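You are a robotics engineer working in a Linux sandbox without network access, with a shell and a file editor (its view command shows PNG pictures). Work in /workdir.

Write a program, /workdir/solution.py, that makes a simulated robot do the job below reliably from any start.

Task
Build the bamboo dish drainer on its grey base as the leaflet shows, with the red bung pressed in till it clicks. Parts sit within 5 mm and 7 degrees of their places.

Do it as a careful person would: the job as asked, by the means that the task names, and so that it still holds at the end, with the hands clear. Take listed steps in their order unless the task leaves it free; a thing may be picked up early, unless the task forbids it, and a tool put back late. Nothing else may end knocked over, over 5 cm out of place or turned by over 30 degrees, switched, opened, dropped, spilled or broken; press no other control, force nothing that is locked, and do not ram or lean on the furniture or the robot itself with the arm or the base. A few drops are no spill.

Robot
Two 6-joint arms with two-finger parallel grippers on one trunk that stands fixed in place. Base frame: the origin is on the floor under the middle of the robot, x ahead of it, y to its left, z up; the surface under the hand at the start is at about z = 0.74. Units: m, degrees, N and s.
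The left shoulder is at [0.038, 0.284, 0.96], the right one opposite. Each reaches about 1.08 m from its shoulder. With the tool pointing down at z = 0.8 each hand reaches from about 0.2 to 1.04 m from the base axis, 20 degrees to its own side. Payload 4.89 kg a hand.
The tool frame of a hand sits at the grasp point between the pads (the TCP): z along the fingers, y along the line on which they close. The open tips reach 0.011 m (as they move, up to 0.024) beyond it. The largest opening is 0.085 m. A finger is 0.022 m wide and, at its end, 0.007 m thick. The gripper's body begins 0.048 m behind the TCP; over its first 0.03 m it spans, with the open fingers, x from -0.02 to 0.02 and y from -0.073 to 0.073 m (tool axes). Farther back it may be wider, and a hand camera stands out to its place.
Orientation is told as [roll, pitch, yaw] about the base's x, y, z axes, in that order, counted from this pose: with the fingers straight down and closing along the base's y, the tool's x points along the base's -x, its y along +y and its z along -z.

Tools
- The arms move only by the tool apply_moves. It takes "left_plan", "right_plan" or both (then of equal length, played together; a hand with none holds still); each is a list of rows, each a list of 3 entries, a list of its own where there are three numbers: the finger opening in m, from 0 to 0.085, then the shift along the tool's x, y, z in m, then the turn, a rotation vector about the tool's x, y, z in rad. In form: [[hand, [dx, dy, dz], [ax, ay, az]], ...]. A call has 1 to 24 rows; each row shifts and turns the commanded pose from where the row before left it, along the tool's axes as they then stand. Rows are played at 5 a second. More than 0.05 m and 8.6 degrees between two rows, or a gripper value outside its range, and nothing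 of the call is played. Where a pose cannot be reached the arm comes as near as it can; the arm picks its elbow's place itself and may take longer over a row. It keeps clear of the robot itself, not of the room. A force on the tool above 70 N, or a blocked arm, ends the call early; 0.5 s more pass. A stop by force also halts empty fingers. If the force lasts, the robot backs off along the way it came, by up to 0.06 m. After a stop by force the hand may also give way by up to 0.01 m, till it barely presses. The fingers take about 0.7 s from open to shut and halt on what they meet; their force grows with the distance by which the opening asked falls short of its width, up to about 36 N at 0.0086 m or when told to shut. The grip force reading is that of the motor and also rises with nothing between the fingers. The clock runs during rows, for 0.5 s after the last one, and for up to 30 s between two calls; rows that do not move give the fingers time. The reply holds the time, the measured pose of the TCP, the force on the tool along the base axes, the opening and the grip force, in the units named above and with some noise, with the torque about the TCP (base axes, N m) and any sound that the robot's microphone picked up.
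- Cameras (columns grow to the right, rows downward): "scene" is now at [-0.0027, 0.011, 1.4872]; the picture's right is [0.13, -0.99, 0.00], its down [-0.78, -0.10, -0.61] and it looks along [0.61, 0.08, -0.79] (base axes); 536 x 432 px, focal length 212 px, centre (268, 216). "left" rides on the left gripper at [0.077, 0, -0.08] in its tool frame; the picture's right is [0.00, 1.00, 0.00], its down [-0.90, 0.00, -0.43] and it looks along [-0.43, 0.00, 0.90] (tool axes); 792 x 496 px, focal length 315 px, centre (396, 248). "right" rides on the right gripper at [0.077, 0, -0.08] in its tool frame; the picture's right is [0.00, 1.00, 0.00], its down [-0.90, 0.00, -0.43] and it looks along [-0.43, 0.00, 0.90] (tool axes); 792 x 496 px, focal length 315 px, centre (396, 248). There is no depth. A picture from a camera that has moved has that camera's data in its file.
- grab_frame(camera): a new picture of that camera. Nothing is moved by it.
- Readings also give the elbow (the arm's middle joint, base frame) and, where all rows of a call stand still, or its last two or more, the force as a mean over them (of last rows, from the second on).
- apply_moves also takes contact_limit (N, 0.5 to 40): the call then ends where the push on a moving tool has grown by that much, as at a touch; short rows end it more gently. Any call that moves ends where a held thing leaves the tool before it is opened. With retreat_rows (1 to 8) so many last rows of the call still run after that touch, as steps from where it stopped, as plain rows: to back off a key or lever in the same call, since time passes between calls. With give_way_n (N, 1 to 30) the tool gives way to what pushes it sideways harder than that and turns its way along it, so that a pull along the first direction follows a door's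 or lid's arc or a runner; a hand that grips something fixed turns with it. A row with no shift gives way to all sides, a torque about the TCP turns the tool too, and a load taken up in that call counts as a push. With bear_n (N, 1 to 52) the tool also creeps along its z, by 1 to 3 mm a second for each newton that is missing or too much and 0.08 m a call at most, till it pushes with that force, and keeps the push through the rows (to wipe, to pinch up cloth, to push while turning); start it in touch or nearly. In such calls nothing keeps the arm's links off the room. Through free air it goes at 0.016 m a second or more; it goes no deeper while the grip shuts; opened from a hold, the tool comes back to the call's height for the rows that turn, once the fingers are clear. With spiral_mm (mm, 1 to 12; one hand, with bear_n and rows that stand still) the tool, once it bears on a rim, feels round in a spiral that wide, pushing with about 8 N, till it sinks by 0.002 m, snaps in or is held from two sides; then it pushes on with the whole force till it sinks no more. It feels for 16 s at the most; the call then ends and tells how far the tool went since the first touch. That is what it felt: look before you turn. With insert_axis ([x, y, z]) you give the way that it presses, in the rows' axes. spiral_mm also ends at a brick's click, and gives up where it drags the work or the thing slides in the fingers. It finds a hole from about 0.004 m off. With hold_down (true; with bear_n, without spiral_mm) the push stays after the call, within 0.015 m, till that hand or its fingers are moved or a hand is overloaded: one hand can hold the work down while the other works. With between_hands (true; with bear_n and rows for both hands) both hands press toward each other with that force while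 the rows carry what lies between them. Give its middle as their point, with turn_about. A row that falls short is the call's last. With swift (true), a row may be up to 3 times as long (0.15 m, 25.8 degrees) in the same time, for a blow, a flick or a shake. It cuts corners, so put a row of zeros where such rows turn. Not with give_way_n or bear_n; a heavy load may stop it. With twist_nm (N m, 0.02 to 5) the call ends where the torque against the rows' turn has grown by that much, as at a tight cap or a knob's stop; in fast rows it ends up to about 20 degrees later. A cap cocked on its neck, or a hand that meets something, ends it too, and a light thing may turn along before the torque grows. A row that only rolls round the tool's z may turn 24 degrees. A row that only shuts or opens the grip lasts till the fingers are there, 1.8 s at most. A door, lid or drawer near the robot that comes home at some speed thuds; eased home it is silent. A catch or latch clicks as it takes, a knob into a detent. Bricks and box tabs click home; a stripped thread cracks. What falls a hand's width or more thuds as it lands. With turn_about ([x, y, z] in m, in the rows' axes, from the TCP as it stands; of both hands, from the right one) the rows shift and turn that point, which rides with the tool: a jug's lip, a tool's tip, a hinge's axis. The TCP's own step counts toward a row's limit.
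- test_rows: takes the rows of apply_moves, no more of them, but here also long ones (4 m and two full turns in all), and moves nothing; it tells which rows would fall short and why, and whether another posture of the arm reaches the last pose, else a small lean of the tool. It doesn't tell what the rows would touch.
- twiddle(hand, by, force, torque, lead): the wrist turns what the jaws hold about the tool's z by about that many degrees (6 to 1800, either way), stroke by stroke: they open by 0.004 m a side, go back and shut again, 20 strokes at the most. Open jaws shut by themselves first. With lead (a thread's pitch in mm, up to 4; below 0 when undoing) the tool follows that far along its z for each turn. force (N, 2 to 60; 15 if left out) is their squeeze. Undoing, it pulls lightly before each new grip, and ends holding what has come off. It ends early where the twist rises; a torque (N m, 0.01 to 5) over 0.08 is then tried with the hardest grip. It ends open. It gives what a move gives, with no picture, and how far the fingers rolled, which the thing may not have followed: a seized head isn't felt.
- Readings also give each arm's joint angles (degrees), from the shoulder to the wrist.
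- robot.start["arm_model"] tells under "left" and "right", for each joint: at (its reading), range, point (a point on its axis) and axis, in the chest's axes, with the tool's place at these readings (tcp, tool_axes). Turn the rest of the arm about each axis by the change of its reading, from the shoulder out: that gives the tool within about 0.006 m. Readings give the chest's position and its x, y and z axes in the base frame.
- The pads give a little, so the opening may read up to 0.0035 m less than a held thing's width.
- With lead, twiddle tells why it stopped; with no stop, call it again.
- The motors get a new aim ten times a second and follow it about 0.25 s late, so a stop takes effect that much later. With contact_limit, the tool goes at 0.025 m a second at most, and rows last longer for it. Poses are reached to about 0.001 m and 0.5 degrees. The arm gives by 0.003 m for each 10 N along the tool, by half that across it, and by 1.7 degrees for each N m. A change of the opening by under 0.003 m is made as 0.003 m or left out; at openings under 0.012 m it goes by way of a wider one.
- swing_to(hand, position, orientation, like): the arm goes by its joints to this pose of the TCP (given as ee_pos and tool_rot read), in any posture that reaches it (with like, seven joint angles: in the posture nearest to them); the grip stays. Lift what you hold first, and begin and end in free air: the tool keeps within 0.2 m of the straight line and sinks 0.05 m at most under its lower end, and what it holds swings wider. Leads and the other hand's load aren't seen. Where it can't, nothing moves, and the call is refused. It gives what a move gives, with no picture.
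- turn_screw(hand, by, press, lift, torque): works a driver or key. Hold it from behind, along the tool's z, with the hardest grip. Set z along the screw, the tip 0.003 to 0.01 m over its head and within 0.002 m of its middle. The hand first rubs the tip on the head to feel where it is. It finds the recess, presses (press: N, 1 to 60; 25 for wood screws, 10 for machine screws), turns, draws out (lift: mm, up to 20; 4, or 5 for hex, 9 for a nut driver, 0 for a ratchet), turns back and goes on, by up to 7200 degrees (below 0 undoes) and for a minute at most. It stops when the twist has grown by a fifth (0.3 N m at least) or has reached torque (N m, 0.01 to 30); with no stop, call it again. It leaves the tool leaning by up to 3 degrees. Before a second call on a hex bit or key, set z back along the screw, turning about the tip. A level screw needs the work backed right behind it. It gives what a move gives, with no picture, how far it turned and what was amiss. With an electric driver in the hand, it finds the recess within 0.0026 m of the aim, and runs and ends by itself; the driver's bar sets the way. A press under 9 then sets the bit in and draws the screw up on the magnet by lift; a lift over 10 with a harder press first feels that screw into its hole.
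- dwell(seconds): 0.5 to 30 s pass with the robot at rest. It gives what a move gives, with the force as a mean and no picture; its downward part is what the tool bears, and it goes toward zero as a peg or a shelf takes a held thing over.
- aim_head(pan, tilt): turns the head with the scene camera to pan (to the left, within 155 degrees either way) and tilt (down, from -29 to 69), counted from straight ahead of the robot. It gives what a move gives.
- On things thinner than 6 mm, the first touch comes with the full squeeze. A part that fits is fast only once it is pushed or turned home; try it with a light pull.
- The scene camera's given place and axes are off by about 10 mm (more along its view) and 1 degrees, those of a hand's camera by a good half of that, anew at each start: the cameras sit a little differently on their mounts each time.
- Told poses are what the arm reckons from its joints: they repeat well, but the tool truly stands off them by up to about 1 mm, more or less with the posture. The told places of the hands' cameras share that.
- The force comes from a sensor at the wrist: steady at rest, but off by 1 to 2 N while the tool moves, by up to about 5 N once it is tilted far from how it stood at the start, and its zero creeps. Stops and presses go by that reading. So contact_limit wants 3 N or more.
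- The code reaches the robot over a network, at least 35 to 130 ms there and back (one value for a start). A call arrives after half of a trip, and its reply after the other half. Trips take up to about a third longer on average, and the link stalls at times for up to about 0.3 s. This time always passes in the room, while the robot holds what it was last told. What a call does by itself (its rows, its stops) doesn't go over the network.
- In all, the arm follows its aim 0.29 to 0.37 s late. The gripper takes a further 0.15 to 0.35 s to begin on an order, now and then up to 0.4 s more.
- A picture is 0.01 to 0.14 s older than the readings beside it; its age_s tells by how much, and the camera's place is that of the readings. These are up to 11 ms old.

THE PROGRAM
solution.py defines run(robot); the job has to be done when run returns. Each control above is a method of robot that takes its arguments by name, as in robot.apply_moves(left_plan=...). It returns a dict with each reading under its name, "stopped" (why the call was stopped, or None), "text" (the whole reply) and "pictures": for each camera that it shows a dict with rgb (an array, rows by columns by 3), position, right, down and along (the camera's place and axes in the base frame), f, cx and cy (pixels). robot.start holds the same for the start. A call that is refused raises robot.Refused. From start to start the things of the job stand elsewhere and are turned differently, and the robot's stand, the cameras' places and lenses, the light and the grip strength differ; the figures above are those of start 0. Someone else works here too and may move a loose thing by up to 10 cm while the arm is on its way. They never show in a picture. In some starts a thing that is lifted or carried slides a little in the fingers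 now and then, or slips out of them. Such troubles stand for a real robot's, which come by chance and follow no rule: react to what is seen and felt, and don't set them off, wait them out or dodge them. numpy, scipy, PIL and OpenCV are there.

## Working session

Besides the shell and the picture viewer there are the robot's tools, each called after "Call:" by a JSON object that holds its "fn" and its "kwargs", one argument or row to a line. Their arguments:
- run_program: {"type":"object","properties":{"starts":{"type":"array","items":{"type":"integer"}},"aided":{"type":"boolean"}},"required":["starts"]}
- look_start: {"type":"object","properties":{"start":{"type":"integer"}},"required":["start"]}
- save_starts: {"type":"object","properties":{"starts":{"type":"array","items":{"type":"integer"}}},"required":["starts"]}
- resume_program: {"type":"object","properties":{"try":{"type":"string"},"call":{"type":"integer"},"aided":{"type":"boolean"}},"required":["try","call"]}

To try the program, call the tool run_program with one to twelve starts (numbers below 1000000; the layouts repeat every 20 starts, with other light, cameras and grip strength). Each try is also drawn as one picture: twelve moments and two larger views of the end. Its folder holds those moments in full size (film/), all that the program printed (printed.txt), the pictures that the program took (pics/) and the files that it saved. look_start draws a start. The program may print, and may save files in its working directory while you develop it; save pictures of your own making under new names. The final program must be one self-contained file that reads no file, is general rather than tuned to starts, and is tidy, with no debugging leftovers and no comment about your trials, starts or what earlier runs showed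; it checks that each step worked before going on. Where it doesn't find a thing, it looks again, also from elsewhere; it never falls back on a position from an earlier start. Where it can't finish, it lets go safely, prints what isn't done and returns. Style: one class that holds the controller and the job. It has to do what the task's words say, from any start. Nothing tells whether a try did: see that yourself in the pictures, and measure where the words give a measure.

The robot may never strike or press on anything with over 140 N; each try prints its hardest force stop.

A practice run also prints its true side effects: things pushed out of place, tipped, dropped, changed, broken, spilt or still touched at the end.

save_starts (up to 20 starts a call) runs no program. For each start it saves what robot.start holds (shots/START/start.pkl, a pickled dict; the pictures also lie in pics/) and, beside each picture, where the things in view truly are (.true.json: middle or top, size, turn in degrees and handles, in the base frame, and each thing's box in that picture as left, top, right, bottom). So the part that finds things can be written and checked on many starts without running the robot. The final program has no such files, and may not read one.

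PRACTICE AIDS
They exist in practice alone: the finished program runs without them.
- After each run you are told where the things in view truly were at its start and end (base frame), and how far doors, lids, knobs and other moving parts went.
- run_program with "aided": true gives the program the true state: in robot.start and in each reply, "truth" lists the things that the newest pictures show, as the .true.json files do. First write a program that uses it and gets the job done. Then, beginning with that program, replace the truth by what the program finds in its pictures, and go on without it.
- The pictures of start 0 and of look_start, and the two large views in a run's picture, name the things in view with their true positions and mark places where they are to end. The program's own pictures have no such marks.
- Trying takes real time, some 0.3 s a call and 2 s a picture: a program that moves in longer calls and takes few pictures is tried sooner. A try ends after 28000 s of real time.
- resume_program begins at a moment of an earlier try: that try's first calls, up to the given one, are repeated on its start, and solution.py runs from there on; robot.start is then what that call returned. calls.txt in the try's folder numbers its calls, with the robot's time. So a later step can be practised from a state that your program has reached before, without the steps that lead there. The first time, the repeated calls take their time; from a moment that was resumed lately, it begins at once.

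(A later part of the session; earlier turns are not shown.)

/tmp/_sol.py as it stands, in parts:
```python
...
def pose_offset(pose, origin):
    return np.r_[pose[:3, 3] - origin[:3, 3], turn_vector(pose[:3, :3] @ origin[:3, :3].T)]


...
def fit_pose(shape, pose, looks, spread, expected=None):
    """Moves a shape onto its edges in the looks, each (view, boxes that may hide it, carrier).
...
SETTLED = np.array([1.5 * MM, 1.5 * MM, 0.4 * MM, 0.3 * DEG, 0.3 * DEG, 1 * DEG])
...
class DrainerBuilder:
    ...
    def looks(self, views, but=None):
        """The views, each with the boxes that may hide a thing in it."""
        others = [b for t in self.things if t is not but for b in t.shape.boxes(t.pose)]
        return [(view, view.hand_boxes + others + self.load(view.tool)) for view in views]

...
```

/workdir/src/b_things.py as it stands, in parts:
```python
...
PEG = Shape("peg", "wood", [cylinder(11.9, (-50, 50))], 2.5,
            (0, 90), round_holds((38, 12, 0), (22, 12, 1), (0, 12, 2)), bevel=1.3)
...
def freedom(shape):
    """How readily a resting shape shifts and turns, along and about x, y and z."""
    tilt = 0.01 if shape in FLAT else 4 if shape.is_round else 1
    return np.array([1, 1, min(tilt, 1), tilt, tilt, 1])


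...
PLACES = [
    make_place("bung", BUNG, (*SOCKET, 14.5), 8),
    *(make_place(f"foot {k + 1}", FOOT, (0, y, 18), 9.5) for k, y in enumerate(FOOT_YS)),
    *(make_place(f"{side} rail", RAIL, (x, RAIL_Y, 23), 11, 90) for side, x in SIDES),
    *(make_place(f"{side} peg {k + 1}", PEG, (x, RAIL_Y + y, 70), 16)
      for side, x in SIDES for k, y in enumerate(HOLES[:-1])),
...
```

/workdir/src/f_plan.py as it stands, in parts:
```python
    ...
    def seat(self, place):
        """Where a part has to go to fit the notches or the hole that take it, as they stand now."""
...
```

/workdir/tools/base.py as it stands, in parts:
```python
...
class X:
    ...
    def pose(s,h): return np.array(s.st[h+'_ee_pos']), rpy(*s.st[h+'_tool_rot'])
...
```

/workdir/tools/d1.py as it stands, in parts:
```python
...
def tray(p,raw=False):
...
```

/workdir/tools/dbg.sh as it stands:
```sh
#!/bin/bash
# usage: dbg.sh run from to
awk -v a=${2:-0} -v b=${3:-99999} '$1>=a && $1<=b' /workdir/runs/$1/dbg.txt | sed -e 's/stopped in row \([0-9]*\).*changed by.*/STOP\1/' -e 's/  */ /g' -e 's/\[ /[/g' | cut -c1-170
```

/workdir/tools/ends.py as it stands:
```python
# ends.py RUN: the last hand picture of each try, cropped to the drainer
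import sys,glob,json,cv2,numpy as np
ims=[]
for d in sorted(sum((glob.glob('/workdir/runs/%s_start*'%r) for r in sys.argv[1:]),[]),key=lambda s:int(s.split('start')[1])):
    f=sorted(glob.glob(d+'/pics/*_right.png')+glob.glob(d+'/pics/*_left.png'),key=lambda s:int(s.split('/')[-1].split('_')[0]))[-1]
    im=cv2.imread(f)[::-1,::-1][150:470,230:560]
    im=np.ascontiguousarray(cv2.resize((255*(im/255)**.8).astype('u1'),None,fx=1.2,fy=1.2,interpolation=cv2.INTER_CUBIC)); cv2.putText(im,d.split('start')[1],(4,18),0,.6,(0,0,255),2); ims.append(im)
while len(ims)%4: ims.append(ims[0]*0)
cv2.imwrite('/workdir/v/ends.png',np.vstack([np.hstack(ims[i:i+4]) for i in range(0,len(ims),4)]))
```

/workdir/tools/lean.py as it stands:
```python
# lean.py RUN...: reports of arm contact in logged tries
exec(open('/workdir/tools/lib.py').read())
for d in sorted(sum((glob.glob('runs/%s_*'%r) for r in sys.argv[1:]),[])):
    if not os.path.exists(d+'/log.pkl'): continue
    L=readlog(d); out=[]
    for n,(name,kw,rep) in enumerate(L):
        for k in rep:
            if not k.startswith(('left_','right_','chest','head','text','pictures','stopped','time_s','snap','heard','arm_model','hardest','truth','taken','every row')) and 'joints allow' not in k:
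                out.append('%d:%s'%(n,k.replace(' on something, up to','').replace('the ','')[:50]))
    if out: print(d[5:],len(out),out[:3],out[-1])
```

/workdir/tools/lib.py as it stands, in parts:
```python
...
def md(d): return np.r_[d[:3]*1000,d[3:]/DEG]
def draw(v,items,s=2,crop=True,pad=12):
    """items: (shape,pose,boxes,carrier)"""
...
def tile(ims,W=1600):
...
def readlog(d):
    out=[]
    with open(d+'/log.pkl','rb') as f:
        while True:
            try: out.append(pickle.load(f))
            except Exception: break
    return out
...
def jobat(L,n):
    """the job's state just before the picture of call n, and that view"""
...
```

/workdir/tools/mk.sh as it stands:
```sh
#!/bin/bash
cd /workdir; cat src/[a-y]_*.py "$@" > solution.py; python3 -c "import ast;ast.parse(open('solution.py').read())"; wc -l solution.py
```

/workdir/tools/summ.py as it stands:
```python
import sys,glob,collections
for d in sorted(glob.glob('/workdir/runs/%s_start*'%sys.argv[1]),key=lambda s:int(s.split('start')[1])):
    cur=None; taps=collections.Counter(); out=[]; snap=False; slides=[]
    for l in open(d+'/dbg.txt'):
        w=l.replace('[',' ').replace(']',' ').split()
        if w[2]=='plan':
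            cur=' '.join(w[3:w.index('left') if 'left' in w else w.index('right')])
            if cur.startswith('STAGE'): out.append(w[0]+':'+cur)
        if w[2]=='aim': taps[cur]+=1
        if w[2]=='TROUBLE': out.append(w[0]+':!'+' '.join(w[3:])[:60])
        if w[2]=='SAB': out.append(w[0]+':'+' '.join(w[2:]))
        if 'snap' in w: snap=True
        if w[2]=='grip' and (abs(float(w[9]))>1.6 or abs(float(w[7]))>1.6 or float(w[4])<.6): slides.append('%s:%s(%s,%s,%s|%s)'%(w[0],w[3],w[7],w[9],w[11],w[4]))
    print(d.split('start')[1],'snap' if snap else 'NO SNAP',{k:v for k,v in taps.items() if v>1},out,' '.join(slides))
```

```bash
cd /workdir; grep -h "plan\|FLIP\|review foot\|TROU\| foot 0" runs/030_start404/dbg.txt | grep -v grip| sed -e 's/  */ /g' | cut -c1-140 | tail -n +5| head -40
```

```text
 63 133.6 review foot 1.00 0.99 250 [-0.68 -0.05 -0.36 -0.01 0.14 0.08]
 73 148.5 review foot 0.99 0.94 250 [-0.05 -0.16 -0.18 0.05 0.1 0.09]
 73 148.5 plan STAGE foot left c246.1 w63 open [77, 77] at [531.46 317.75 760.24] | lean 30 roll 103 | lean 48 roll 17
 76 157.6 review foot 0.92 0.74 288 [-0.2 1.13 -0.99 0.34 -0.03 0.06]
 87 178.0 review foot 0.94 0.89 169 [-0.21 -0.46 0.07 -0.02 0.23 -0.05]
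 87 178.0 plan STAGE foot left c31.3 w63 open [77, 77] at [434.24 13.28 749.21] | lean 15 roll 36 | lean 51 roll 16
 90 211.2 review foot 0.68 0.56 330 [ 2.21 -0.19 -0.69 -0.04 -0.16 0.19]
 100 227.5 review foot 0.06 0.05 223 [ 0.41 -2.62 -0.12 -0.06 -0. 0.24]
 110 242.0 review foot 0.95 0.89 763 [-0.4 -0.18 0.25 0.04 -0.16 -0.1 ]
 110 242.0 foot 0.98 920 [424.03 13.63 749.17][ 1. -0.06 -0. ]
 110 242.0 plan STAGE foot right c31.9 w63 open [77, 77] at [424.03 13.63 749.17] | lean 15 roll -43 | lean 51 roll -10
 113 276.8 review foot 0.89 0.76 330 [-0.06 0.43 -0.47 0.08 -0.27 0.09]
 123 294.8 review foot 0.55 0.10 245 [-4.74 -4.7 -0.7 -0.66 0.43 -0.18]
 132 306.2 review foot 0.96 0.91 841 [-0.05 0.05 0.11 0.05 0.01 0.03]
 132 306.2 foot 0.99 924 [410.18 2.17 748.72][0.97 0.25 0. ]
 132 306.2 plan STAGE foot right c32.7 w63 open [77, 77] at [410.18 2.17 748.72] | lean 15 roll -23 | lean 51 roll -17
 135 339.4 review foot 0.93 0.77 330 [-0.17 0.36 -0.04 0.09 -0.2 0.04]
 145 357.3 review foot 0.57 0.14 252 [-7.11 1.98 -1.22 0.38 0.63 -0.99]
 154 368.1 foot 0.98 1021 [398.72 3.02 749.24][ 1. -0.02 0.01]
 154 368.1 plan STAGE foot right c34.3 w63 open [77, 77] at [398.72 3.02 749.24] | lean 15 roll -41 | lean 51 roll -17
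 157 403.2 review foot 0.94 0.84 330 [ 0.01 0.47 -0.54 0.09 -0.12 0.04]
 167 420.0 review foot 0.58 0.06 238 [-3.44 -2.8 -0.56 -0.14 -0.4 1.29]
 176 430.9 foot 0.99 924 [402.07 3.78 749.54][ 1. 0.02 -0.01]
 176 430.9 plan STAGE foot right c32.3 w63 open [77, 77] at [402.07 3.78 749.54] | lean 15 roll -38 | lean 51 roll -17
 179 460.7 review foot 0.88 0.70 330 [ 0.04 0.25 -0.79 0.06 -0.33 0.14]
 189 477.3 review foot 0.58 0.05 228 [-0.45 -0. 0.2 -0.03 -0.3 -0.44]
 198 487.8 foot 0.97 961 [405.01 3.65 749.29][ 1. -0.01 0.01]
 198 487.8 plan STAGE foot right c33.4 w63 open [77, 77] at [405.01 3.65 749.29] | lean 16 roll -40 | lean 51 roll -17
 201 523.3 review foot 0.90 0.82 330 [-0.02 0.31 -0.54 0.03 0.01 -0. ]
 211 540.0 review foot 0.64 0.11 232 [ 0.47 2.13 -0.61 0.45 -2.05 1.19]
 220 551.4 foot 0.99 923 [406.2 2.88 749.42][1. 0.02 0.01]
 220 551.4 plan STAGE foot right c32.8 w63 open [77, 77] at [406.2 2.88 749.42] | lean 15 roll -38 | lean 51 roll -25
 223 581.7 review foot 0.94 0.84 330 [ 0.03 0.46 -0.59 0.05 -0.16 0.06]
 233 599.7 review foot 0.57 0.15 252 [-8.9 -0.92 -1.15 -0.49 0.56 -0.58]
 242 610.0 review foot 0.95 0.91 773 [ 0.07 0. -0.17 -0.09 -0.09 0.06]
 242 610.0 foot 0.97 946 [407.39 5.1 749.1 ][ 0.96 -0.27 0. ]
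 242 610.0 plan STAGE foot right c31.7 w63 open [77, 77] at [407.39 5.1 749.1 ] | lean 15 roll -56 | lean 51 roll -17
 245 639.0 review foot 0.93 0.83 330 [ 0.24 -0.13 -0.3 0.06 -0.05 0.02]
 255 656.8 review foot 0.58 0.05 229 [-1.46 -0.18 -0.78 -0.16 -0.99 3.74]
 264 668.7 foot 0.99 844 [404.02 6.67 748.89][1. 0.06 0.02]
```

```bash
cd /workdir && tools/mk.sh tools/z_dev.py tools/z_full.py
```

```text
1824 solution.py
```

Call:
{"fn": "run_program", "kwargs": {
  "starts": [509,500,508,510,511,513,514,515,517,518,519,501]
}}

```text
start 509: the program ran to its end; ended at 558 s after 292 calls; force stops 0; side effects: none; picture: runs/031_start509/film.png
truly, at the start (base frame, m): notched drainer foot middle [0.48, 0.317, 0.76], turned -90.0 degrees; drilled drainer rail middle [0.5, 0.421, 0.761], turned 0.0 degrees; notched drainer foot middle [0.48, 0.265, 0.76], turned -90.0 degrees; drilled drainer rail middle [0.5, 0.369, 0.761], turned 0.0 degrees; plate peg middle [0.607, -0.306, 0.799], turned -85.0 degrees; plate peg middle [0.612, -0.356, 0.799], turned -85.0 degrees; plate peg middle [0.555, -0.261, 0.799], turned -85.0 degrees; plate peg middle [0.559, -0.31, 0.799], turned -85.0 degrees; plate peg middle [0.564, -0.36, 0.799], turned -85.0 degrees; tall glass post middle [0.603, -0.257, 0.823], turned -85.0 degrees; plate peg middle [0.568, -0.41, 0.799], turned -85.0 degrees; plate peg middle [0.507, -0.265, 0.799], turned -85.0 degrees; plate peg middle [0.512, -0.314, 0.799], turned -85.0 degrees; plate peg middle [0.516, -0.364, 0.799], turned -85.0 degrees; plate peg middle [0.52, -0.414, 0.799], turned -85.0 degrees; tall glass post middle [0.616, -0.406, 0.823], turned -85.0 degrees
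truly, at the end (base frame, m): notched drainer foot middle [0.53, -0.062, 0.758], turned -90.0 degrees; drilled drainer rail middle [0.489, 0.043, 0.763], turned -90.0 degrees; notched drainer foot middle [0.53, 0.148, 0.758], turned -90.0 degrees; drilled drainer rail middle [0.572, 0.042, 0.763], turned -90.0 degrees; plate peg middle [0.489, 0.026, 0.81], turned 11.0 degrees; plate peg middle [0.488, -0.005, 0.81], turned 17.0 degrees; plate peg middle [0.572, -0.006, 0.81], turned -24.0 degrees; plate peg middle [0.489, 0.122, 0.81], turned -34.0 degrees; plate peg middle [0.489, 0.09, 0.81], turned -14.0 degrees; tall glass post middle [0.572, -0.038, 0.834], turned -61.0 degrees; plate peg middle [0.489, 0.059, 0.81], turned -13.0 degrees; plate peg middle [0.573, 0.122, 0.81], turned -62.0 degrees; plate peg middle [0.572, 0.091, 0.81], turned -24.0 degrees; plate peg middle [0.572, 0.058, 0.81], turned -18.0 degrees; plate peg middle [0.572, 0.026, 0.81], turned -5.0 degrees; tall glass post middle [0.488, -0.037, 0.834], turned -43.0 degrees
The bung has clicked home.
The drainer is built.
calls 292 t 557.7

start 500: the program ran to its end; ended at 561 s after 306 calls; force stops 0; side effects: none; picture: runs/031_start500/film.png
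truly, at the start (base frame, m): notched drainer foot middle [0.58, 0.417, 0.76], turned -90.0 degrees; drilled drainer rail middle [0.6, 0.521, 0.761], turned 0.0 degrees; notched drainer foot middle [0.58, 0.365, 0.76], turned -90.0 degrees; drilled drainer rail middle [0.6, 0.469, 0.761], turned 0.0 degrees; plate peg middle [0.705, -0.202, 0.799], turned -90.0 degrees; plate peg middle [0.705, -0.252, 0.799], turned -90.0 degrees; plate peg middle [0.657, -0.152, 0.799], turned -90.0 degrees; plate peg middle [0.657, -0.202, 0.799], turned -90.0 degrees; plate peg middle [0.657, -0.252, 0.799], turned -90.0 degrees; tall glass post middle [0.705, -0.152, 0.823], turned -90.0 degrees; plate peg middle [0.657, -0.302, 0.799], turned -90.0 degrees; plate peg middle [0.609, -0.152, 0.799], turned -90.0 degrees; plate peg middle [0.609, -0.202, 0.799], turned -90.0 degrees; plate peg middle [0.609, -0.252, 0.799], turned -90.0 degrees; plate peg middle [0.609, -0.302, 0.799], turned -90.0 degrees; tall glass post middle [0.705, -0.302, 0.823], turned -90.0 degrees
truly, at the end (base frame, m): notched drainer foot middle [0.631, 0.038, 0.758], turned -90.0 degrees; drilled drainer rail middle [0.589, 0.143, 0.763], turned -90.0 degrees; notched drainer foot middle [0.631, 0.248, 0.758], turned -90.0 degrees; drilled drainer rail middle [0.673, 0.143, 0.763], turned -90.0 degrees; plate peg middle [0.589, 0.095, 0.81], turned -67.0 degrees; plate peg middle [0.589, 0.126, 0.81], turned -76.0 degrees; plate peg middle [0.589, 0.158, 0.81], turned -45.0 degrees; plate peg middle [0.589, 0.19, 0.81], turned -39.0 degrees; plate peg middle [0.589, 0.222, 0.81], turned -53.0 degrees; tall glass post middle [0.589, 0.063, 0.834], turned -79.0 degrees; plate peg middle [0.673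, 0.095, 0.81], turned -28.0 degrees; plate peg middle [0.673, 0.127, 0.81], turned -48.0 degrees; plate peg middle [0.673, 0.159, 0.81], turned -32.0 degrees; plate peg middle [0.673, 0.191, 0.81], turned -36.0 degrees; plate peg middle [0.673, 0.223, 0.81], turned -38.0 degrees; tall glass post middle [0.673, 0.063, 0.834], turned -62.0 degrees
The bung has clicked home.
The drainer is built.
calls 306 t 561.0

start 508: the program ran to its end; ended at 553 s after 304 calls; force stops 0; side effects: none; picture: runs/031_start508/film.png
truly, at the start (base frame, m): notched drainer foot middle [0.481, 0.486, 0.752], turned 100.0 degrees; drilled drainer rail middle [0.5, 0.421, 0.761], turned 0.0 degrees; notched drainer foot middle [0.471, 0.274, 0.76], turned -124.0 degrees; drilled drainer rail middle [0.5, 0.369, 0.761], turned 0.0 degrees; plate peg middle [0.595, -0.28, 0.799], turned -83.0 degrees; plate peg middle [0.601, -0.33, 0.799], turned -83.0 degrees; plate peg middle [0.542, -0.236, 0.799], turned -83.0 degrees; plate peg middle [0.548, -0.286, 0.799], turned -83.0 degrees; plate peg middle [0.554, -0.336, 0.799], turned -83.0 degrees; tall glass post middle [0.59, -0.231, 0.823], turned -83.0 degrees; plate peg middle [0.559, -0.385, 0.799], turned -83.0 degrees; plate peg middle [0.494, -0.242, 0.799], turned -83.0 degrees; plate peg middle [0.5, -0.291, 0.799], turned -83.0 degrees; plate peg middle [0.506, -0.341, 0.799], turned -83.0 degrees; plate peg middle [0.512, -0.391, 0.799], turned -83.0 degrees; tall glass post middle [0.607, -0.38, 0.823], turned -83.0 degrees
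truly, at the end (base frame, m): notched drainer foot middle [0.531, -0.061, 0.758], turned 90.0 degrees; drilled drainer rail middle [0.489, 0.044, 0.763], turned -90.0 degrees; notched drainer foot middle [0.531, 0.149, 0.758], turned -90.0 degrees; drilled drainer rail middle [0.573, 0.044, 0.763], turned -90.0 degrees; plate peg middle [0.489, 0.028, 0.81], turned 16.0 degrees; plate peg middle [0.489, -0.004, 0.81], turned 1.0 degrees; plate peg middle [0.573, -0.004, 0.81], turned -29.0 degrees; plate peg middle [0.489, 0.124, 0.81], turned -38.0 degrees; plate peg middle [0.489, 0.092, 0.81], turned -23.0 degrees; tall glass post middle [0.573, -0.037, 0.834], turned -55.0 degrees; plate peg middle [0.489, 0.06, 0.81], turned -17.0 degrees; plate peg middle [0.573, 0.124, 0.81], turned -62.0 degrees; plate peg middle [0.573, 0.092, 0.81], turned -21.0 degrees; plate peg middle [0.573, 0.059, 0.81], turned -35.0 degrees; plate peg middle [0.573, 0.028, 0.81], turned -14.0 degrees; tall glass post middle [0.489, -0.036, 0.834], turned -48.0 degrees
The bung has clicked home.
The drainer is built.
calls 304 t 552.6

start 510: the program ran to its end; ended at 535 s after 295 calls; force stops 0; side effects: none; picture: runs/031_start510/film.png
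truly, at the start (base frame, m): notched drainer foot middle [0.53, 0.367, 0.76], turned -90.0 degrees; drilled drainer rail middle [0.55, 0.471, 0.761], turned 0.0 degrees; notched drainer foot middle [0.518, 0.3, 0.76], turned -80.0 degrees; drilled drainer rail middle [0.55, 0.419, 0.761], turned 0.0 degrees; plate peg middle [0.62, -0.243, 0.799], turned -88.0 degrees; plate peg middle [0.622, -0.293, 0.799], turned -88.0 degrees; plate peg middle [0.57, -0.195, 0.799], turned -88.0 degrees; plate peg middle [0.572, -0.245, 0.799], turned -88.0 degrees; plate peg middle [0.574, -0.295, 0.799], turned -88.0 degrees; tall glass post middle [0.618, -0.193, 0.823], turned -88.0 degrees; plate peg middle [0.575, -0.345, 0.799], turned -88.0 degrees; plate peg middle [0.522, -0.197, 0.799], turned -88.0 degrees; plate peg middle [0.524, -0.247, 0.799], turned -88.0 degrees; plate peg middle [0.526, -0.297, 0.799], turned -88.0 degrees; plate peg middle [0.527, -0.347, 0.799], turned -88.0 degrees; tall glass post middle [0.623, -0.343, 0.823], turned -88.0 degrees
truly, at the end (base frame, m): notched drainer foot middle [0.581, -0.012, 0.758], turned -90.0 degrees; drilled drainer rail middle [0.623, 0.093, 0.763], turned -90.0 degrees; notched drainer foot middle [0.581, 0.198, 0.758], turned -90.0 degrees; drilled drainer rail middle [0.539, 0.093, 0.763], turned -90.0 degrees; plate peg middle [0.539, 0.077, 0.81], turned -75.0 degrees; plate peg middle [0.539, 0.045, 0.81], turned 16.0 degrees; plate peg middle [0.623, 0.045, 0.81], turned -50.0 degrees; plate peg middle [0.539, 0.173, 0.81], turned -59.0 degrees; plate peg middle [0.539, 0.141, 0.81], turned -30.0 degrees; tall glass post middle [0.623, 0.013, 0.834], turned -70.0 degrees; plate peg middle [0.539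, 0.109, 0.81], turned -26.0 degrees; plate peg middle [0.624, 0.173, 0.81], turned -71.0 degrees; plate peg middle [0.623, 0.141, 0.81], turned -27.0 degrees; plate peg middle [0.623, 0.109, 0.81], turned -20.0 degrees; plate peg middle [0.624, 0.077, 0.81], turned -18.0 degrees; tall glass post middle [0.539, 0.013, 0.834], turned -48.0 degrees
The bung has clicked home.
The drainer is built.
calls 295 t 535.3

start 511: the program ran to its end; ended at 562 s after 306 calls; force stops 0; side effects: none; picture: runs/031_start511/film.png
truly, at the start (base frame, m): notched drainer foot middle [0.628, 0.34, 0.76], turned -94.0 degrees; drilled drainer rail middle [0.655, 0.442, 0.761], turned -4.0 degrees; notched drainer foot middle [0.624, 0.288, 0.76], turned -94.0 degrees; drilled drainer rail middle [0.651, 0.39, 0.761], turned -4.0 degrees; plate peg middle [0.748, -0.285, 0.799], turned -86.0 degrees; plate peg middle [0.751, -0.335, 0.799], turned -86.0 degrees; plate peg middle [0.697, -0.239, 0.799], turned -86.0 degrees; plate peg middle [0.7, -0.289, 0.799], turned -86.0 degrees; plate peg middle [0.703, -0.338, 0.799], turned -86.0 degrees; tall glass post middle [0.745, -0.235, 0.823], turned -86.0 degrees; plate peg middle [0.707, -0.388, 0.799], turned -86.0 degrees; plate peg middle [0.649, -0.242, 0.799], turned -86.0 degrees; plate peg middle [0.652, -0.292, 0.799], turned -86.0 degrees; plate peg middle [0.656, -0.342, 0.799], turned -86.0 degrees; plate peg middle [0.659, -0.392, 0.799], turned -86.0 degrees; tall glass post middle [0.755, -0.385, 0.823], turned -86.0 degrees
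truly, at the end (base frame, m): notched drainer foot middle [0.68, -0.062, 0.758], turned -90.0 degrees; drilled drainer rail middle [0.639, 0.043, 0.763], turned -90.0 degrees; notched drainer foot middle [0.681, 0.148, 0.758], turned -90.0 degrees; drilled drainer rail middle [0.722, 0.042, 0.763], turned -90.0 degrees; plate peg middle [0.639, 0.027, 0.81], turned 18.0 degrees; plate peg middle [0.638, -0.005, 0.81], turned -4.0 degrees; plate peg middle [0.722, -0.006, 0.81], turned -33.0 degrees; plate peg middle [0.639, 0.122, 0.81], turned -60.0 degrees; plate peg middle [0.639, 0.09, 0.81], turned -25.0 degrees; tall glass post middle [0.722, -0.038, 0.834], turned -82.0 degrees; plate peg middle [0.638, 0.058, 0.81], turned -11.0 degrees; plate peg middle [0.723, 0.122, 0.81], turned -54.0 degrees; plate peg middle [0.723, 0.09, 0.81], turned -28.0 degrees; plate peg middle [0.723, 0.058, 0.81], turned -34.0 degrees; plate peg middle [0.722, 0.026, 0.81], turned -23.0 degrees; tall glass post middle [0.638, -0.038, 0.834], turned -65.0 degrees
Trouble: the bung is no longer where it was
The bung has clicked home.
The drainer is built.
calls 306 t 561.9

start 513: the program ran to its end; ended at 584 s after 308 calls; force stops 0; side effects: none; picture: runs/031_start513/film.png
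truly, at the start (base frame, m): notched drainer foot middle [0.63, 0.417, 0.76], turned -90.0 degrees; drilled drainer rail middle [0.65, 0.521, 0.761], turned 0.0 degrees; notched drainer foot middle [0.63, 0.365, 0.76], turned -90.0 degrees; drilled drainer rail middle [0.65, 0.469, 0.761], turned 0.0 degrees; plate peg middle [0.747, -0.193, 0.799], turned -87.0 degrees; plate peg middle [0.75, -0.243, 0.799], turned -87.0 degrees; plate peg middle [0.697, -0.145, 0.799], turned -87.0 degrees; plate peg middle [0.7, -0.195, 0.799], turned -87.0 degrees; plate peg middle [0.702, -0.245, 0.799], turned -87.0 degrees; tall glass post middle [0.745, -0.143, 0.823], turned -87.0 degrees; plate peg middle [0.704, -0.295, 0.799], turned -87.0 degrees; plate peg middle [0.649, -0.147, 0.799], turned -87.0 degrees; plate peg middle [0.652, -0.197, 0.799], turned -87.0 degrees; plate peg middle [0.654, -0.247, 0.799], turned -87.0 degrees; plate peg middle [0.656, -0.297, 0.799], turned -87.0 degrees; tall glass post middle [0.752, -0.293, 0.823], turned -87.0 degrees
truly, at the end (base frame, m): notched drainer foot middle [0.68, 0.248, 0.758], turned -90.0 degrees; drilled drainer rail middle [0.723, 0.143, 0.763], turned -90.0 degrees; notched drainer foot middle [0.68, 0.038, 0.758], turned -90.0 degrees; drilled drainer rail middle [0.639, 0.143, 0.763], turned -90.0 degrees; plate peg middle [0.638, 0.126, 0.81], turned -65.0 degrees; plate peg middle [0.639, 0.094, 0.81], turned -66.0 degrees; plate peg middle [0.723, 0.095, 0.81], turned -46.0 degrees; plate peg middle [0.639, 0.222, 0.81], turned -43.0 degrees; plate peg middle [0.639, 0.19, 0.81], turned -32.0 degrees; tall glass post middle [0.723, 0.063, 0.834], turned -52.0 degrees; plate peg middle [0.639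, 0.159, 0.81], turned -28.0 degrees; plate peg middle [0.722, 0.223, 0.81], turned -56.0 degrees; plate peg middle [0.723, 0.191, 0.81], turned -52.0 degrees; plate peg middle [0.723, 0.159, 0.81], turned -36.0 degrees; plate peg middle [0.723, 0.127, 0.81], turned -28.0 degrees; tall glass post middle [0.639, 0.063, 0.834], turned -59.0 degrees
The bung has clicked home.
Trouble: the foot has left the fingers
The drainer is built.
calls 308 t 583.9

start 514: the program ran to its end; ended at 518 s after 293 calls; force stops 0; side effects: none; picture: runs/031_start514/film.png
truly, at the start (base frame, m): notched drainer foot middle [0.527, 0.373, 0.76], turned -93.0 degrees; drilled drainer rail middle [0.553, 0.475, 0.761], turned -3.0 degrees; notched drainer foot middle [0.524, 0.321, 0.76], turned -93.0 degrees; drilled drainer rail middle [0.55, 0.423, 0.761], turned -3.0 degrees; plate peg middle [0.628, -0.231, 0.799], turned -88.0 degrees; plate peg middle [0.63, -0.281, 0.799], turned -88.0 degrees; plate peg middle [0.578, -0.183, 0.799], turned -88.0 degrees; plate peg middle [0.58, -0.233, 0.799], turned -88.0 degrees; plate peg middle [0.582, -0.283, 0.799], turned -88.0 degrees; tall glass post middle [0.626, -0.181, 0.823], turned -88.0 degrees; plate peg middle [0.585, -0.333, 0.799], turned -88.0 degrees; plate peg middle [0.53, -0.185, 0.799], turned -88.0 degrees; plate peg middle [0.532, -0.235, 0.799], turned -88.0 degrees; plate peg middle [0.535, -0.285, 0.799], turned -88.0 degrees; plate peg middle [0.537, -0.335, 0.799], turned -88.0 degrees; tall glass post middle [0.632, -0.331, 0.823], turned -88.0 degrees
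truly, at the end (base frame, m): notched drainer foot middle [0.581, -0.012, 0.758], turned -90.0 degrees; drilled drainer rail middle [0.539, 0.094, 0.763], turned -90.0 degrees; notched drainer foot middle [0.58, 0.198, 0.758], turned -90.0 degrees; drilled drainer rail middle [0.623, 0.093, 0.763], turned -90.0 degrees; plate peg middle [0.539, 0.078, 0.81], turned -72.0 degrees; plate peg middle [0.538, 0.046, 0.81], turned 16.0 degrees; plate peg middle [0.623, 0.046, 0.81], turned -40.0 degrees; plate peg middle [0.539, 0.174, 0.81], turned -43.0 degrees; plate peg middle [0.539, 0.142, 0.81], turned -27.0 degrees; tall glass post middle [0.622, 0.013, 0.834], turned -66.0 degrees; plate peg middle [0.539, 0.11, 0.81], turned -29.0 degrees; plate peg middle [0.622, 0.174, 0.81], turned -73.0 degrees; plate peg middle [0.623, 0.142, 0.81], turned -35.0 degrees; plate peg middle [0.622, 0.109, 0.81], turned -23.0 degrees; plate peg middle [0.623, 0.078, 0.81], turned -24.0 degrees; tall glass post middle [0.538, 0.014, 0.834], turned -52.0 degrees
The bung has clicked home.
The drainer is built.
calls 293 t 517.6

start 515: the program ran to its end; ended at 537 s after 293 calls; force stops 0; side effects: none; picture: runs/031_start515/film.png
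truly, at the start (base frame, m): notched drainer foot middle [0.53, 0.367, 0.76], turned -90.0 degrees; drilled drainer rail middle [0.55, 0.471, 0.761], turned 0.0 degrees; notched drainer foot middle [0.523, 0.292, 0.76], turned 81.0 degrees; drilled drainer rail middle [0.55, 0.419, 0.761], turned 0.0 degrees; plate peg middle [0.634, -0.239, 0.799], turned -87.0 degrees; plate peg middle [0.637, -0.289, 0.799], turned -87.0 degrees; plate peg middle [0.583, -0.192, 0.799], turned -87.0 degrees; plate peg middle [0.586, -0.242, 0.799], turned -87.0 degrees; plate peg middle [0.589, -0.292, 0.799], turned -87.0 degrees; tall glass post middle [0.631, -0.189, 0.823], turned -87.0 degrees; plate peg middle [0.592, -0.342, 0.799], turned -87.0 degrees; plate peg middle [0.535, -0.195, 0.799], turned -87.0 degrees; plate peg middle [0.538, -0.245, 0.799], turned -87.0 degrees; plate peg middle [0.541, -0.295, 0.799], turned -87.0 degrees; plate peg middle [0.544, -0.345, 0.799], turned -87.0 degrees; tall glass post middle [0.64, -0.339, 0.823], turned -87.0 degrees
truly, at the end (base frame, m): notched drainer foot middle [0.581, -0.012, 0.758], turned -90.0 degrees; drilled drainer rail middle [0.539, 0.094, 0.763], turned -90.0 degrees; notched drainer foot middle [0.581, 0.198, 0.758], turned 90.0 degrees; drilled drainer rail middle [0.623, 0.093, 0.763], turned -90.0 degrees; plate peg middle [0.539, 0.078, 0.81], turned -72.0 degrees; plate peg middle [0.539, 0.046, 0.81], turned 16.0 degrees; plate peg middle [0.623, 0.045, 0.81], turned -34.0 degrees; plate peg middle [0.538, 0.174, 0.81], turned -45.0 degrees; plate peg middle [0.538, 0.142, 0.81], turned -25.0 degrees; tall glass post middle [0.623, 0.013, 0.834], turned -65.0 degrees; plate peg middle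 [0.539, 0.11, 0.81], turned -24.0 degrees; plate peg middle [0.623, 0.173, 0.81], turned -67.0 degrees; plate peg middle [0.623, 0.141, 0.81], turned -33.0 degrees; plate peg middle [0.623, 0.109, 0.81], turned -26.0 degrees; plate peg middle [0.623, 0.077, 0.81], turned -23.0 degrees; tall glass post middle [0.539, 0.014, 0.834], turned -56.0 degrees
The bung has clicked home.
The drainer is built.
calls 293 t 536.5

start 517: the program ran to its end; ended at 601 s after 326 calls; force stops 0; side effects: none; picture: runs/031_start517/film.png
truly, at the start (base frame, m): notched drainer foot middle [0.68, 0.417, 0.76], turned -90.0 degrees; drilled drainer rail middle [0.7, 0.521, 0.761], turned 0.0 degrees; notched drainer foot middle [0.699, 0.582, 0.749], turned 88.0 degrees; drilled drainer rail middle [0.7, 0.469, 0.761], turned 0.0 degrees; plate peg middle [0.805, -0.202, 0.799], turned -90.0 degrees; plate peg middle [0.805, -0.252, 0.799], turned -90.0 degrees; plate peg middle [0.757, -0.152, 0.799], turned -90.0 degrees; plate peg middle [0.757, -0.202, 0.799], turned -90.0 degrees; plate peg middle [0.757, -0.252, 0.799], turned -90.0 degrees; tall glass post middle [0.805, -0.152, 0.823], turned -90.0 degrees; plate peg middle [0.757, -0.302, 0.799], turned -90.0 degrees; plate peg middle [0.709, -0.152, 0.799], turned -90.0 degrees; plate peg middle [0.709, -0.202, 0.799], turned -90.0 degrees; plate peg middle [0.709, -0.252, 0.799], turned -90.0 degrees; plate peg middle [0.709, -0.302, 0.799], turned -90.0 degrees; tall glass post middle [0.805, -0.302, 0.823], turned -90.0 degrees
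truly, at the end (base frame, m): notched drainer foot middle [0.731, 0.248, 0.758], turned -90.0 degrees; drilled drainer rail middle [0.689, 0.143, 0.763], turned -90.0 degrees; notched drainer foot middle [0.731, 0.038, 0.758], turned -90.0 degrees; drilled drainer rail middle [0.773, 0.143, 0.763], turned -90.0 degrees; plate peg middle [0.69, 0.095, 0.81], turned -65.0 degrees; plate peg middle [0.69, 0.127, 0.81], turned -72.0 degrees; plate peg middle [0.69, 0.159, 0.81], turned -46.0 degrees; plate peg middle [0.69, 0.191, 0.81], turned -41.0 degrees; plate peg middle [0.773, 0.095, 0.81], turned -28.0 degrees; tall glass post middle [0.69, 0.063, 0.834], turned -67.0 degrees; plate peg middle [0.69, 0.223, 0.81], turned -45.0 degrees; plate peg middle [0.774, 0.159, 0.81], turned -114.0 degrees; plate peg middle [0.773, 0.192, 0.81], turned -115.0 degrees; plate peg middle [0.773, 0.223, 0.81], turned -40.0 degrees; plate peg middle [0.773, 0.127, 0.81], turned -28.0 degrees; tall glass post middle [0.773, 0.063, 0.834], turned -66.0 degrees
The bung has clicked home.
The drainer is built.
calls 326 t 600.7

start 518: the program ran to its end; ended at 556 s after 305 calls; force stops 0; side effects: none; picture: runs/031_start518/film.png
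truly, at the start (base frame, m): notched drainer foot middle [0.63, 0.255, 0.76], turned 87.0 degrees; drilled drainer rail middle [0.7, 0.371, 0.761], turned 0.0 degrees; notched drainer foot middle [0.68, 0.215, 0.76], turned -90.0 degrees; drilled drainer rail middle [0.7, 0.319, 0.761], turned 0.0 degrees; plate peg middle [0.806, -0.35, 0.799], turned -95.0 degrees; plate peg middle [0.802, -0.4, 0.799], turned -95.0 degrees; plate peg middle [0.763, -0.296, 0.799], turned -95.0 degrees; plate peg middle [0.758, -0.346, 0.799], turned -95.0 degrees; plate peg middle [0.754, -0.396, 0.799], turned -95.0 degrees; tall glass post middle [0.81, -0.3, 0.823], turned -95.0 degrees; plate peg middle [0.749, -0.446, 0.799], turned -95.0 degrees; plate peg middle [0.715, -0.292, 0.799], turned -95.0 degrees; plate peg middle [0.71, -0.342, 0.799], turned -95.0 degrees; plate peg middle [0.706, -0.392, 0.799], turned -95.0 degrees; plate peg middle [0.702, -0.441, 0.799], turned -95.0 degrees; tall glass post middle [0.797, -0.45, 0.823], turned -95.0 degrees
truly, at the end (base frame, m): notched drainer foot middle [0.731, 0.098, 0.758], turned 90.0 degrees; drilled drainer rail middle [0.688, -0.007, 0.763], turned -90.0 degrees; notched drainer foot middle [0.73, -0.112, 0.758], turned -90.0 degrees; drilled drainer rail middle [0.772, -0.006, 0.763], turned -90.0 degrees; plate peg middle [0.688, -0.055, 0.81], turned -69.0 degrees; plate peg middle [0.688, -0.023, 0.81], turned 14.0 degrees; plate peg middle [0.689, 0.009, 0.81], turned -38.0 degrees; plate peg middle [0.688, 0.041, 0.81], turned -30.0 degrees; plate peg middle [0.688, 0.073, 0.81], turned -54.0 degrees; tall glass post middle [0.688, -0.087, 0.834], turned -73.0 degrees; plate peg middle [0.772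, -0.054, 0.81], turned -20.0 degrees; plate peg middle [0.772, -0.022, 0.81], turned -48.0 degrees; plate peg middle [0.772, 0.009, 0.81], turned -22.0 degrees; plate peg middle [0.772, 0.041, 0.81], turned -20.0 degrees; plate peg middle [0.772, 0.073, 0.81], turned -51.0 degrees; tall glass post middle [0.772, -0.087, 0.834], turned -61.0 degrees
The bung has clicked home.
Trouble: the rail is no longer where it was
The drainer is built.
calls 305 t 555.6

start 519: the program ran to its end; ended at 609 s after 331 calls; force stops 0; side effects: none; picture: runs/031_start519/film.png
truly, at the start (base frame, m): notched drainer foot middle [0.53, 0.417, 0.76], turned -90.0 degrees; drilled drainer rail middle [0.555, 0.55, 0.761], turned 159.0 degrees; notched drainer foot middle [0.54, 0.354, 0.76], turned 77.0 degrees; drilled drainer rail middle [0.55, 0.469, 0.761], turned 0.0 degrees; plate peg middle [0.633, -0.181, 0.799], turned -87.0 degrees; plate peg middle [0.635, -0.23, 0.799], turned -87.0 degrees; plate peg middle [0.583, -0.133, 0.799], turned -87.0 degrees; plate peg middle [0.585, -0.183, 0.799], turned -87.0 degrees; plate peg middle [0.587, -0.233, 0.799], turned -87.0 degrees; tall glass post middle [0.63, -0.131, 0.823], turned -87.0 degrees; plate peg middle [0.59, -0.283, 0.799], turned -87.0 degrees; plate peg middle [0.535, -0.135, 0.799], turned -87.0 degrees; plate peg middle [0.537, -0.185, 0.799], turned -87.0 degrees; plate peg middle [0.539, -0.235, 0.799], turned -87.0 degrees; plate peg middle [0.542, -0.285, 0.799], turned -87.0 degrees; tall glass post middle [0.638, -0.28, 0.823], turned -87.0 degrees
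truly, at the end (base frame, m): notched drainer foot middle [0.58, 0.249, 0.758], turned -90.0 degrees; drilled drainer rail middle [0.538, 0.144, 0.763], turned 90.0 degrees; notched drainer foot middle [0.58, 0.039, 0.758], turned 90.0 degrees; drilled drainer rail middle [0.622, 0.144, 0.763], turned -90.0 degrees; plate peg middle [0.537, 0.128, 0.81], turned -77.0 degrees; plate peg middle [0.538, 0.096, 0.81], turned -68.0 degrees; plate peg middle [0.622, 0.096, 0.81], turned -48.0 degrees; plate peg middle [0.538, 0.225, 0.81], turned -56.0 degrees; plate peg middle [0.538, 0.192, 0.81], turned -35.0 degrees; tall glass post middle [0.622, 0.064, 0.834], turned -67.0 degrees; plate peg middle [0.538, 0.16, 0.81], turned -31.0 degrees; plate peg middle [0.622, 0.224, 0.81], turned -74.0 degrees; plate peg middle [0.622, 0.193, 0.81], turned -40.0 degrees; plate peg middle [0.622, 0.16, 0.81], turned -43.0 degrees; plate peg middle [0.622, 0.128, 0.81], turned -32.0 degrees; tall glass post middle [0.538, 0.064, 0.834], turned -55.0 degrees
The bung has clicked home.
Trouble: the near peg 2 doesn't sit in its place
The drainer is built.
calls 331 t 608.5

start 501: the program ran to its end; ended at 610 s after 330 calls; force stops 0; side effects: none; picture: runs/031_start501/film.png
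truly, at the start (base frame, m): notched drainer foot middle [0.63, 0.267, 0.76], turned -90.0 degrees; drilled drainer rail middle [0.65, 0.371, 0.761], turned 0.0 degrees; notched drainer foot middle [0.63, 0.215, 0.76], turned -90.0 degrees; drilled drainer rail middle [0.65, 0.319, 0.761], turned 0.0 degrees; plate peg middle [0.739, -0.357, 0.799], turned -87.0 degrees; plate peg middle [0.742, -0.407, 0.799], turned -87.0 degrees; plate peg middle [0.688, -0.309, 0.799], turned -87.0 degrees; plate peg middle [0.691, -0.359, 0.799], turned -87.0 degrees; plate peg middle [0.694, -0.409, 0.799], turned -87.0 degrees; tall glass post middle [0.736, -0.307, 0.823], turned -87.0 degrees; plate peg middle [0.697, -0.459, 0.799], turned -87.0 degrees; plate peg middle [0.64, -0.312, 0.799], turned -87.0 degrees; plate peg middle [0.643, -0.362, 0.799], turned -87.0 degrees; plate peg middle [0.646, -0.412, 0.799], turned -87.0 degrees; plate peg middle [0.649, -0.462, 0.799], turned -87.0 degrees; tall glass post middle [0.744, -0.456, 0.823], turned -87.0 degrees
truly, at the end (base frame, m): notched drainer foot middle [0.681, -0.112, 0.758], turned -90.0 degrees; drilled drainer rail middle [0.639, -0.008, 0.763], turned -90.0 degrees; notched drainer foot middle [0.681, 0.098, 0.758], turned -90.0 degrees; drilled drainer rail middle [0.723, -0.008, 0.763], turned -90.0 degrees; plate peg middle [0.639, -0.024, 0.81], turned 8.0 degrees; plate peg middle [0.639, -0.056, 0.81], turned 19.0 degrees; plate peg middle [0.723, -0.056, 0.81], turned -19.0 degrees; plate peg middle [0.639, 0.072, 0.81], turned -48.0 degrees; plate peg middle [0.639, 0.041, 0.81], turned -16.0 degrees; tall glass post middle [0.724, -0.087, 0.834], turned -74.0 degrees; plate peg middle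 [0.639, 0.008, 0.81], turned -11.0 degrees; plate peg middle [0.723, 0.072, 0.81], turned -59.0 degrees; plate peg middle [0.723, 0.04, 0.81], turned -26.0 degrees; plate peg middle [0.724, 0.008, 0.81], turned -16.0 degrees; plate peg middle [0.724, -0.024, 0.81], turned -10.0 degrees; tall glass post middle [0.64, -0.088, 0.834], turned -59.0 degrees
The bung has clicked home.
The drainer is built.
calls 330 t 610.1
```

```bash
cd /workdir; python3 tools/summ.py 031 | cut -c1-300; python3 tools/lean.py 031 | cut -c1-300
```

```text
500 snap {} ['41:STAGE bung'] 
501 snap {} ['41:STAGE bung', '65:STAGE bung'] 
508 snap {'bung': 2} [] 
509 snap {} [] 
510 snap {} [] 50:bung(0.24,2.21,0.23|0.92) 108:rail(-0.14,3.31,-0.14|0.99)
511 snap {} ['44:!the bung is no longer where it was'] 
513 snap {} ['79:!the foot has left the fingers'] 
514 snap {} [] 
515 snap {} [] 
517 snap {} ['71:STAGE foot', '84:STAGE foot'] 
518 snap {} ['102:!the rail is no longer where it was'] 
519 snap {} ["202:!the near peg 2 doesn't sit in its place"] 
```

```bash
cd /workdir && python3 tools/ends.py 031; tools/dbg.sh 031_start519 197 232 | grep -v "review \(base\|mat\|foot\)"| head -30
```

```text
 198 380.7 grip peg 0.85 0.73 69 [-0.14 -0. -0.1 0.06 -0.42 0. ]
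 198 380.7 review rail 1.00 1.00 201 [-0.14 0.25 -0.04 -0.01 0. 0.05]
 198 380.7 aim [0. 0. 0.]
 199 385.5 press 7 [0.49 -0.38 -0.21 0.33 -0.2 0.05] [0.7, -0.4, 0.1] STOP15
 202 388.8 review peg 0.72 0.13 83 [0.19 0.18 -0.02 -0.44 0.04 0. ]
 202 388.8 TROUBLE the near peg 2 doesn't sit in its place
 212 402.9 review rail 1.00 0.98 577 [-0.26 -0.07 -0.44 0.04 -0.13 -0.05]
 212 402.9 review rail 0.94 0.86 918 [-0.31 -0.06 -0.02 -0.02 -0.09 -0.07]
 212 402.9 review peg 0.90 0.71 228 [-1.09 -0.17 -0.02 0.23 0.04 -0. ]
 212 402.9 review peg 0.93 0.61 239 [-0.8 -0.01 -0.19 0.57 -0.02 -0. ]
 212 402.9 review peg 0.82 0.37 248 [-0.71 0.02 -0.1 0.25 0.11 0. ]
 212 402.9 review peg 0.90 0.71 248 [-0.26 0.12 -0.13 0.13 -0.38 0. ]
 212 402.9 review peg 0.89 0.76 249 [-0.22 -0.1 -0.06 0.08 -0.49 0. ]
 212 402.9 review peg 0.68 0.45 249 [-0.53 0.28 -0.01 0.7 0.03 0. ]
 232 434.1 review rack 0.93 0.88 1813 [-0.01 -0.06 -0. -0. -0. -0.01]
 232 434.1 review post 0.97 0.94 318 [0.12 -0.01 0.05 0.08 0.22 -0. ]
 232 434.1 review post 0.97 0.90 309 [0.3 -0.06 -0.01 -0.02 0.03 0. ]
 232 434.1 review peg 1.00 1.00 253 [0.14 0.04 -0.13 0.16 0.11 0. ]
 232 434.1 review peg 1.00 1.00 253 [0.36 -0.03 -0.15 0.06 -0.09 0. ]
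 232 434.1 review peg 1.00 1.00 252 [0.25 -0.02 -0.17 0.12 0.03 0. ]
 232 434.1 review cup 0.84 0.81 665 [0.01 -0.26 -0.66 -0.23 0.14 -0. ]
```

View /workdir/v/ends.png

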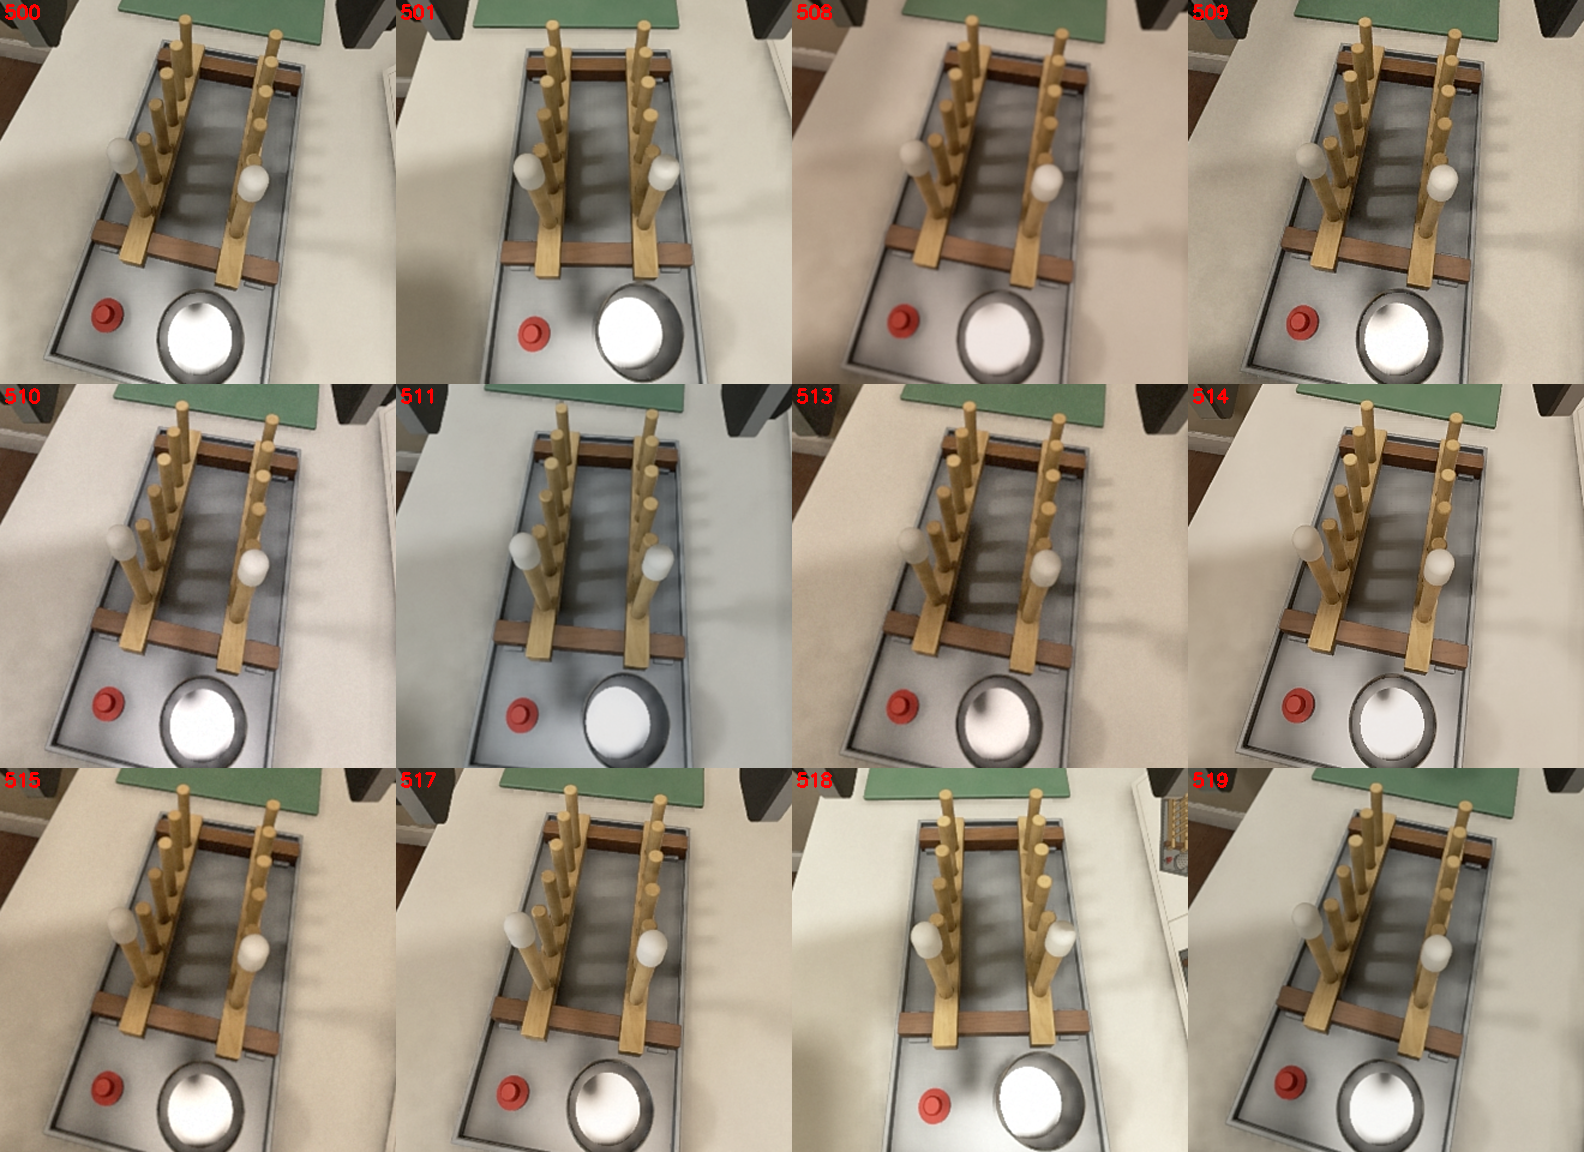

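```bash
cd /workdir && tools/dbg.sh 031_start519 212 262 | grep -v "review \(base\|mat\|foot\|rack\|post\|cup\|bung\|rail\)"| tail -n +10 | head -24; cat > /tmp/t.py <<'E'
exec(open('/workdir/tools/lib.py').read())
L=readlog('runs/031_start519')
ns=[n for n in range(203,213) if L[n][0]=='grab_frame']; print(ns)
J=[jobat(L,n) for n in ns[-3:]]; job=J[-1][0]; views=[v for _,v in J]
place=[p for p in PLACES if p.name=='near peg 2'][0]; nominal=job.tray.pose@place.pose
for name,p in (('nominal',nominal),('seat',job.seat(place))):
    fit=fit_pose(PEG,p,job.looks(views),SETTLED); print(name,fit.share,fit.support,fit.proof,fit.count,md(pose_offset(fit.pose,nominal)))
    fit=fit_pose(PEG,p,job.looks(views),SETTLED*freedom(PEG)); print(name,fit.share,fit.support,fit.proof,fit.count,md(pose_offset(fit.pose,nominal)))
j0,v0=jobat(L,202)
cv2.imwrite('v/b.png',tile([draw(v,[(PEG,fit.pose,v.hand_boxes,np.eye(4))],3,pad=30) for v in views+[v0]]))
E
python3 /tmp/t.py
```

```text
 241 447.3 review peg 0.92 0.83 209 [-0.4 -0.07 0.05 -0.12 0.1 0. ]
 241 447.3 review peg 0.89 0.72 213 [-0.33 -0.03 0.05 -0.03 -0.1 0. ]
 241 447.3 review peg 0.96 0.86 229 [-0.47 -0.09 0.06 -0.01 0.31 0. ]
 241 447.3 review peg 0.96 0.89 232 [-0.6 -0.07 0.06 0.06 0.33 0. ]
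 241 447.3 review peg 0.97 0.92 246 [-0.21 0.13 -0.05 0.13 0.1 0. ]
 241 447.3 review peg 0.76 0.54 246 [-0.49 -0.39 0.02 -0.39 0.17 0. ]
 241 447.3 seated near peg 2 0.88 0.84 248
 241 447.3 plan near peg 3 right c0.0 w12 open [26, 26] at [589.35 -282.57 798.84] | lean 0 roll 3 | lean 0 roll 20
 244 452.8 review peg 1.00 1.00 84 [0.09 -0.25 0.24 -0.03 0.65 0. ]
 250 462.7 grip peg 0.85 0.78 69 [0.12 -0.09 0.08 0.17 -0.24 0. ]
 250 462.7 aim [0. 0. 0.]
 251 467.4 press 7 [0.23 0. -0.15 0.26 -0.17 -0.03] [1.1, -0.2, 0.0] STOP15
 254 470.8 review peg 0.96 0.88 83 [-0.1 0.23 -0.01 -0.46 0.15 0. ]
 254 470.8 plan near peg 4 right c0.0 w12 open [26, 26] at [631.92 -180.28 798.86] | lean 0 roll 40 | lean 0 roll 22
 257 475.6 review peg 1.00 1.00 84 [0.59 -0.24 0.18 -0.52 0.33 0. ]
[206, 209, 212]
nominal 0.7332568001371487 0.5809856821435802 33.18094323415004 249 [-0.46  1.04  0.08 -0.08  0.09  0.  ]
nominal 0.691734448510241 0.37600476922817266 22.84187767905 249 [-0.64  0.81  0.07 -0.39  0.41  0.  ]
seat 0.7292664786093757 0.578380428675538 32.18735317373453 249 [-0.45  1.07  0.07 -0.07  0.09  0.  ]
seat 0.7060967752598759 0.3817686311592213 26.4180970397091 249 [-0.58  0.91  0.06 -0.3   0.34  0.  ]
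```

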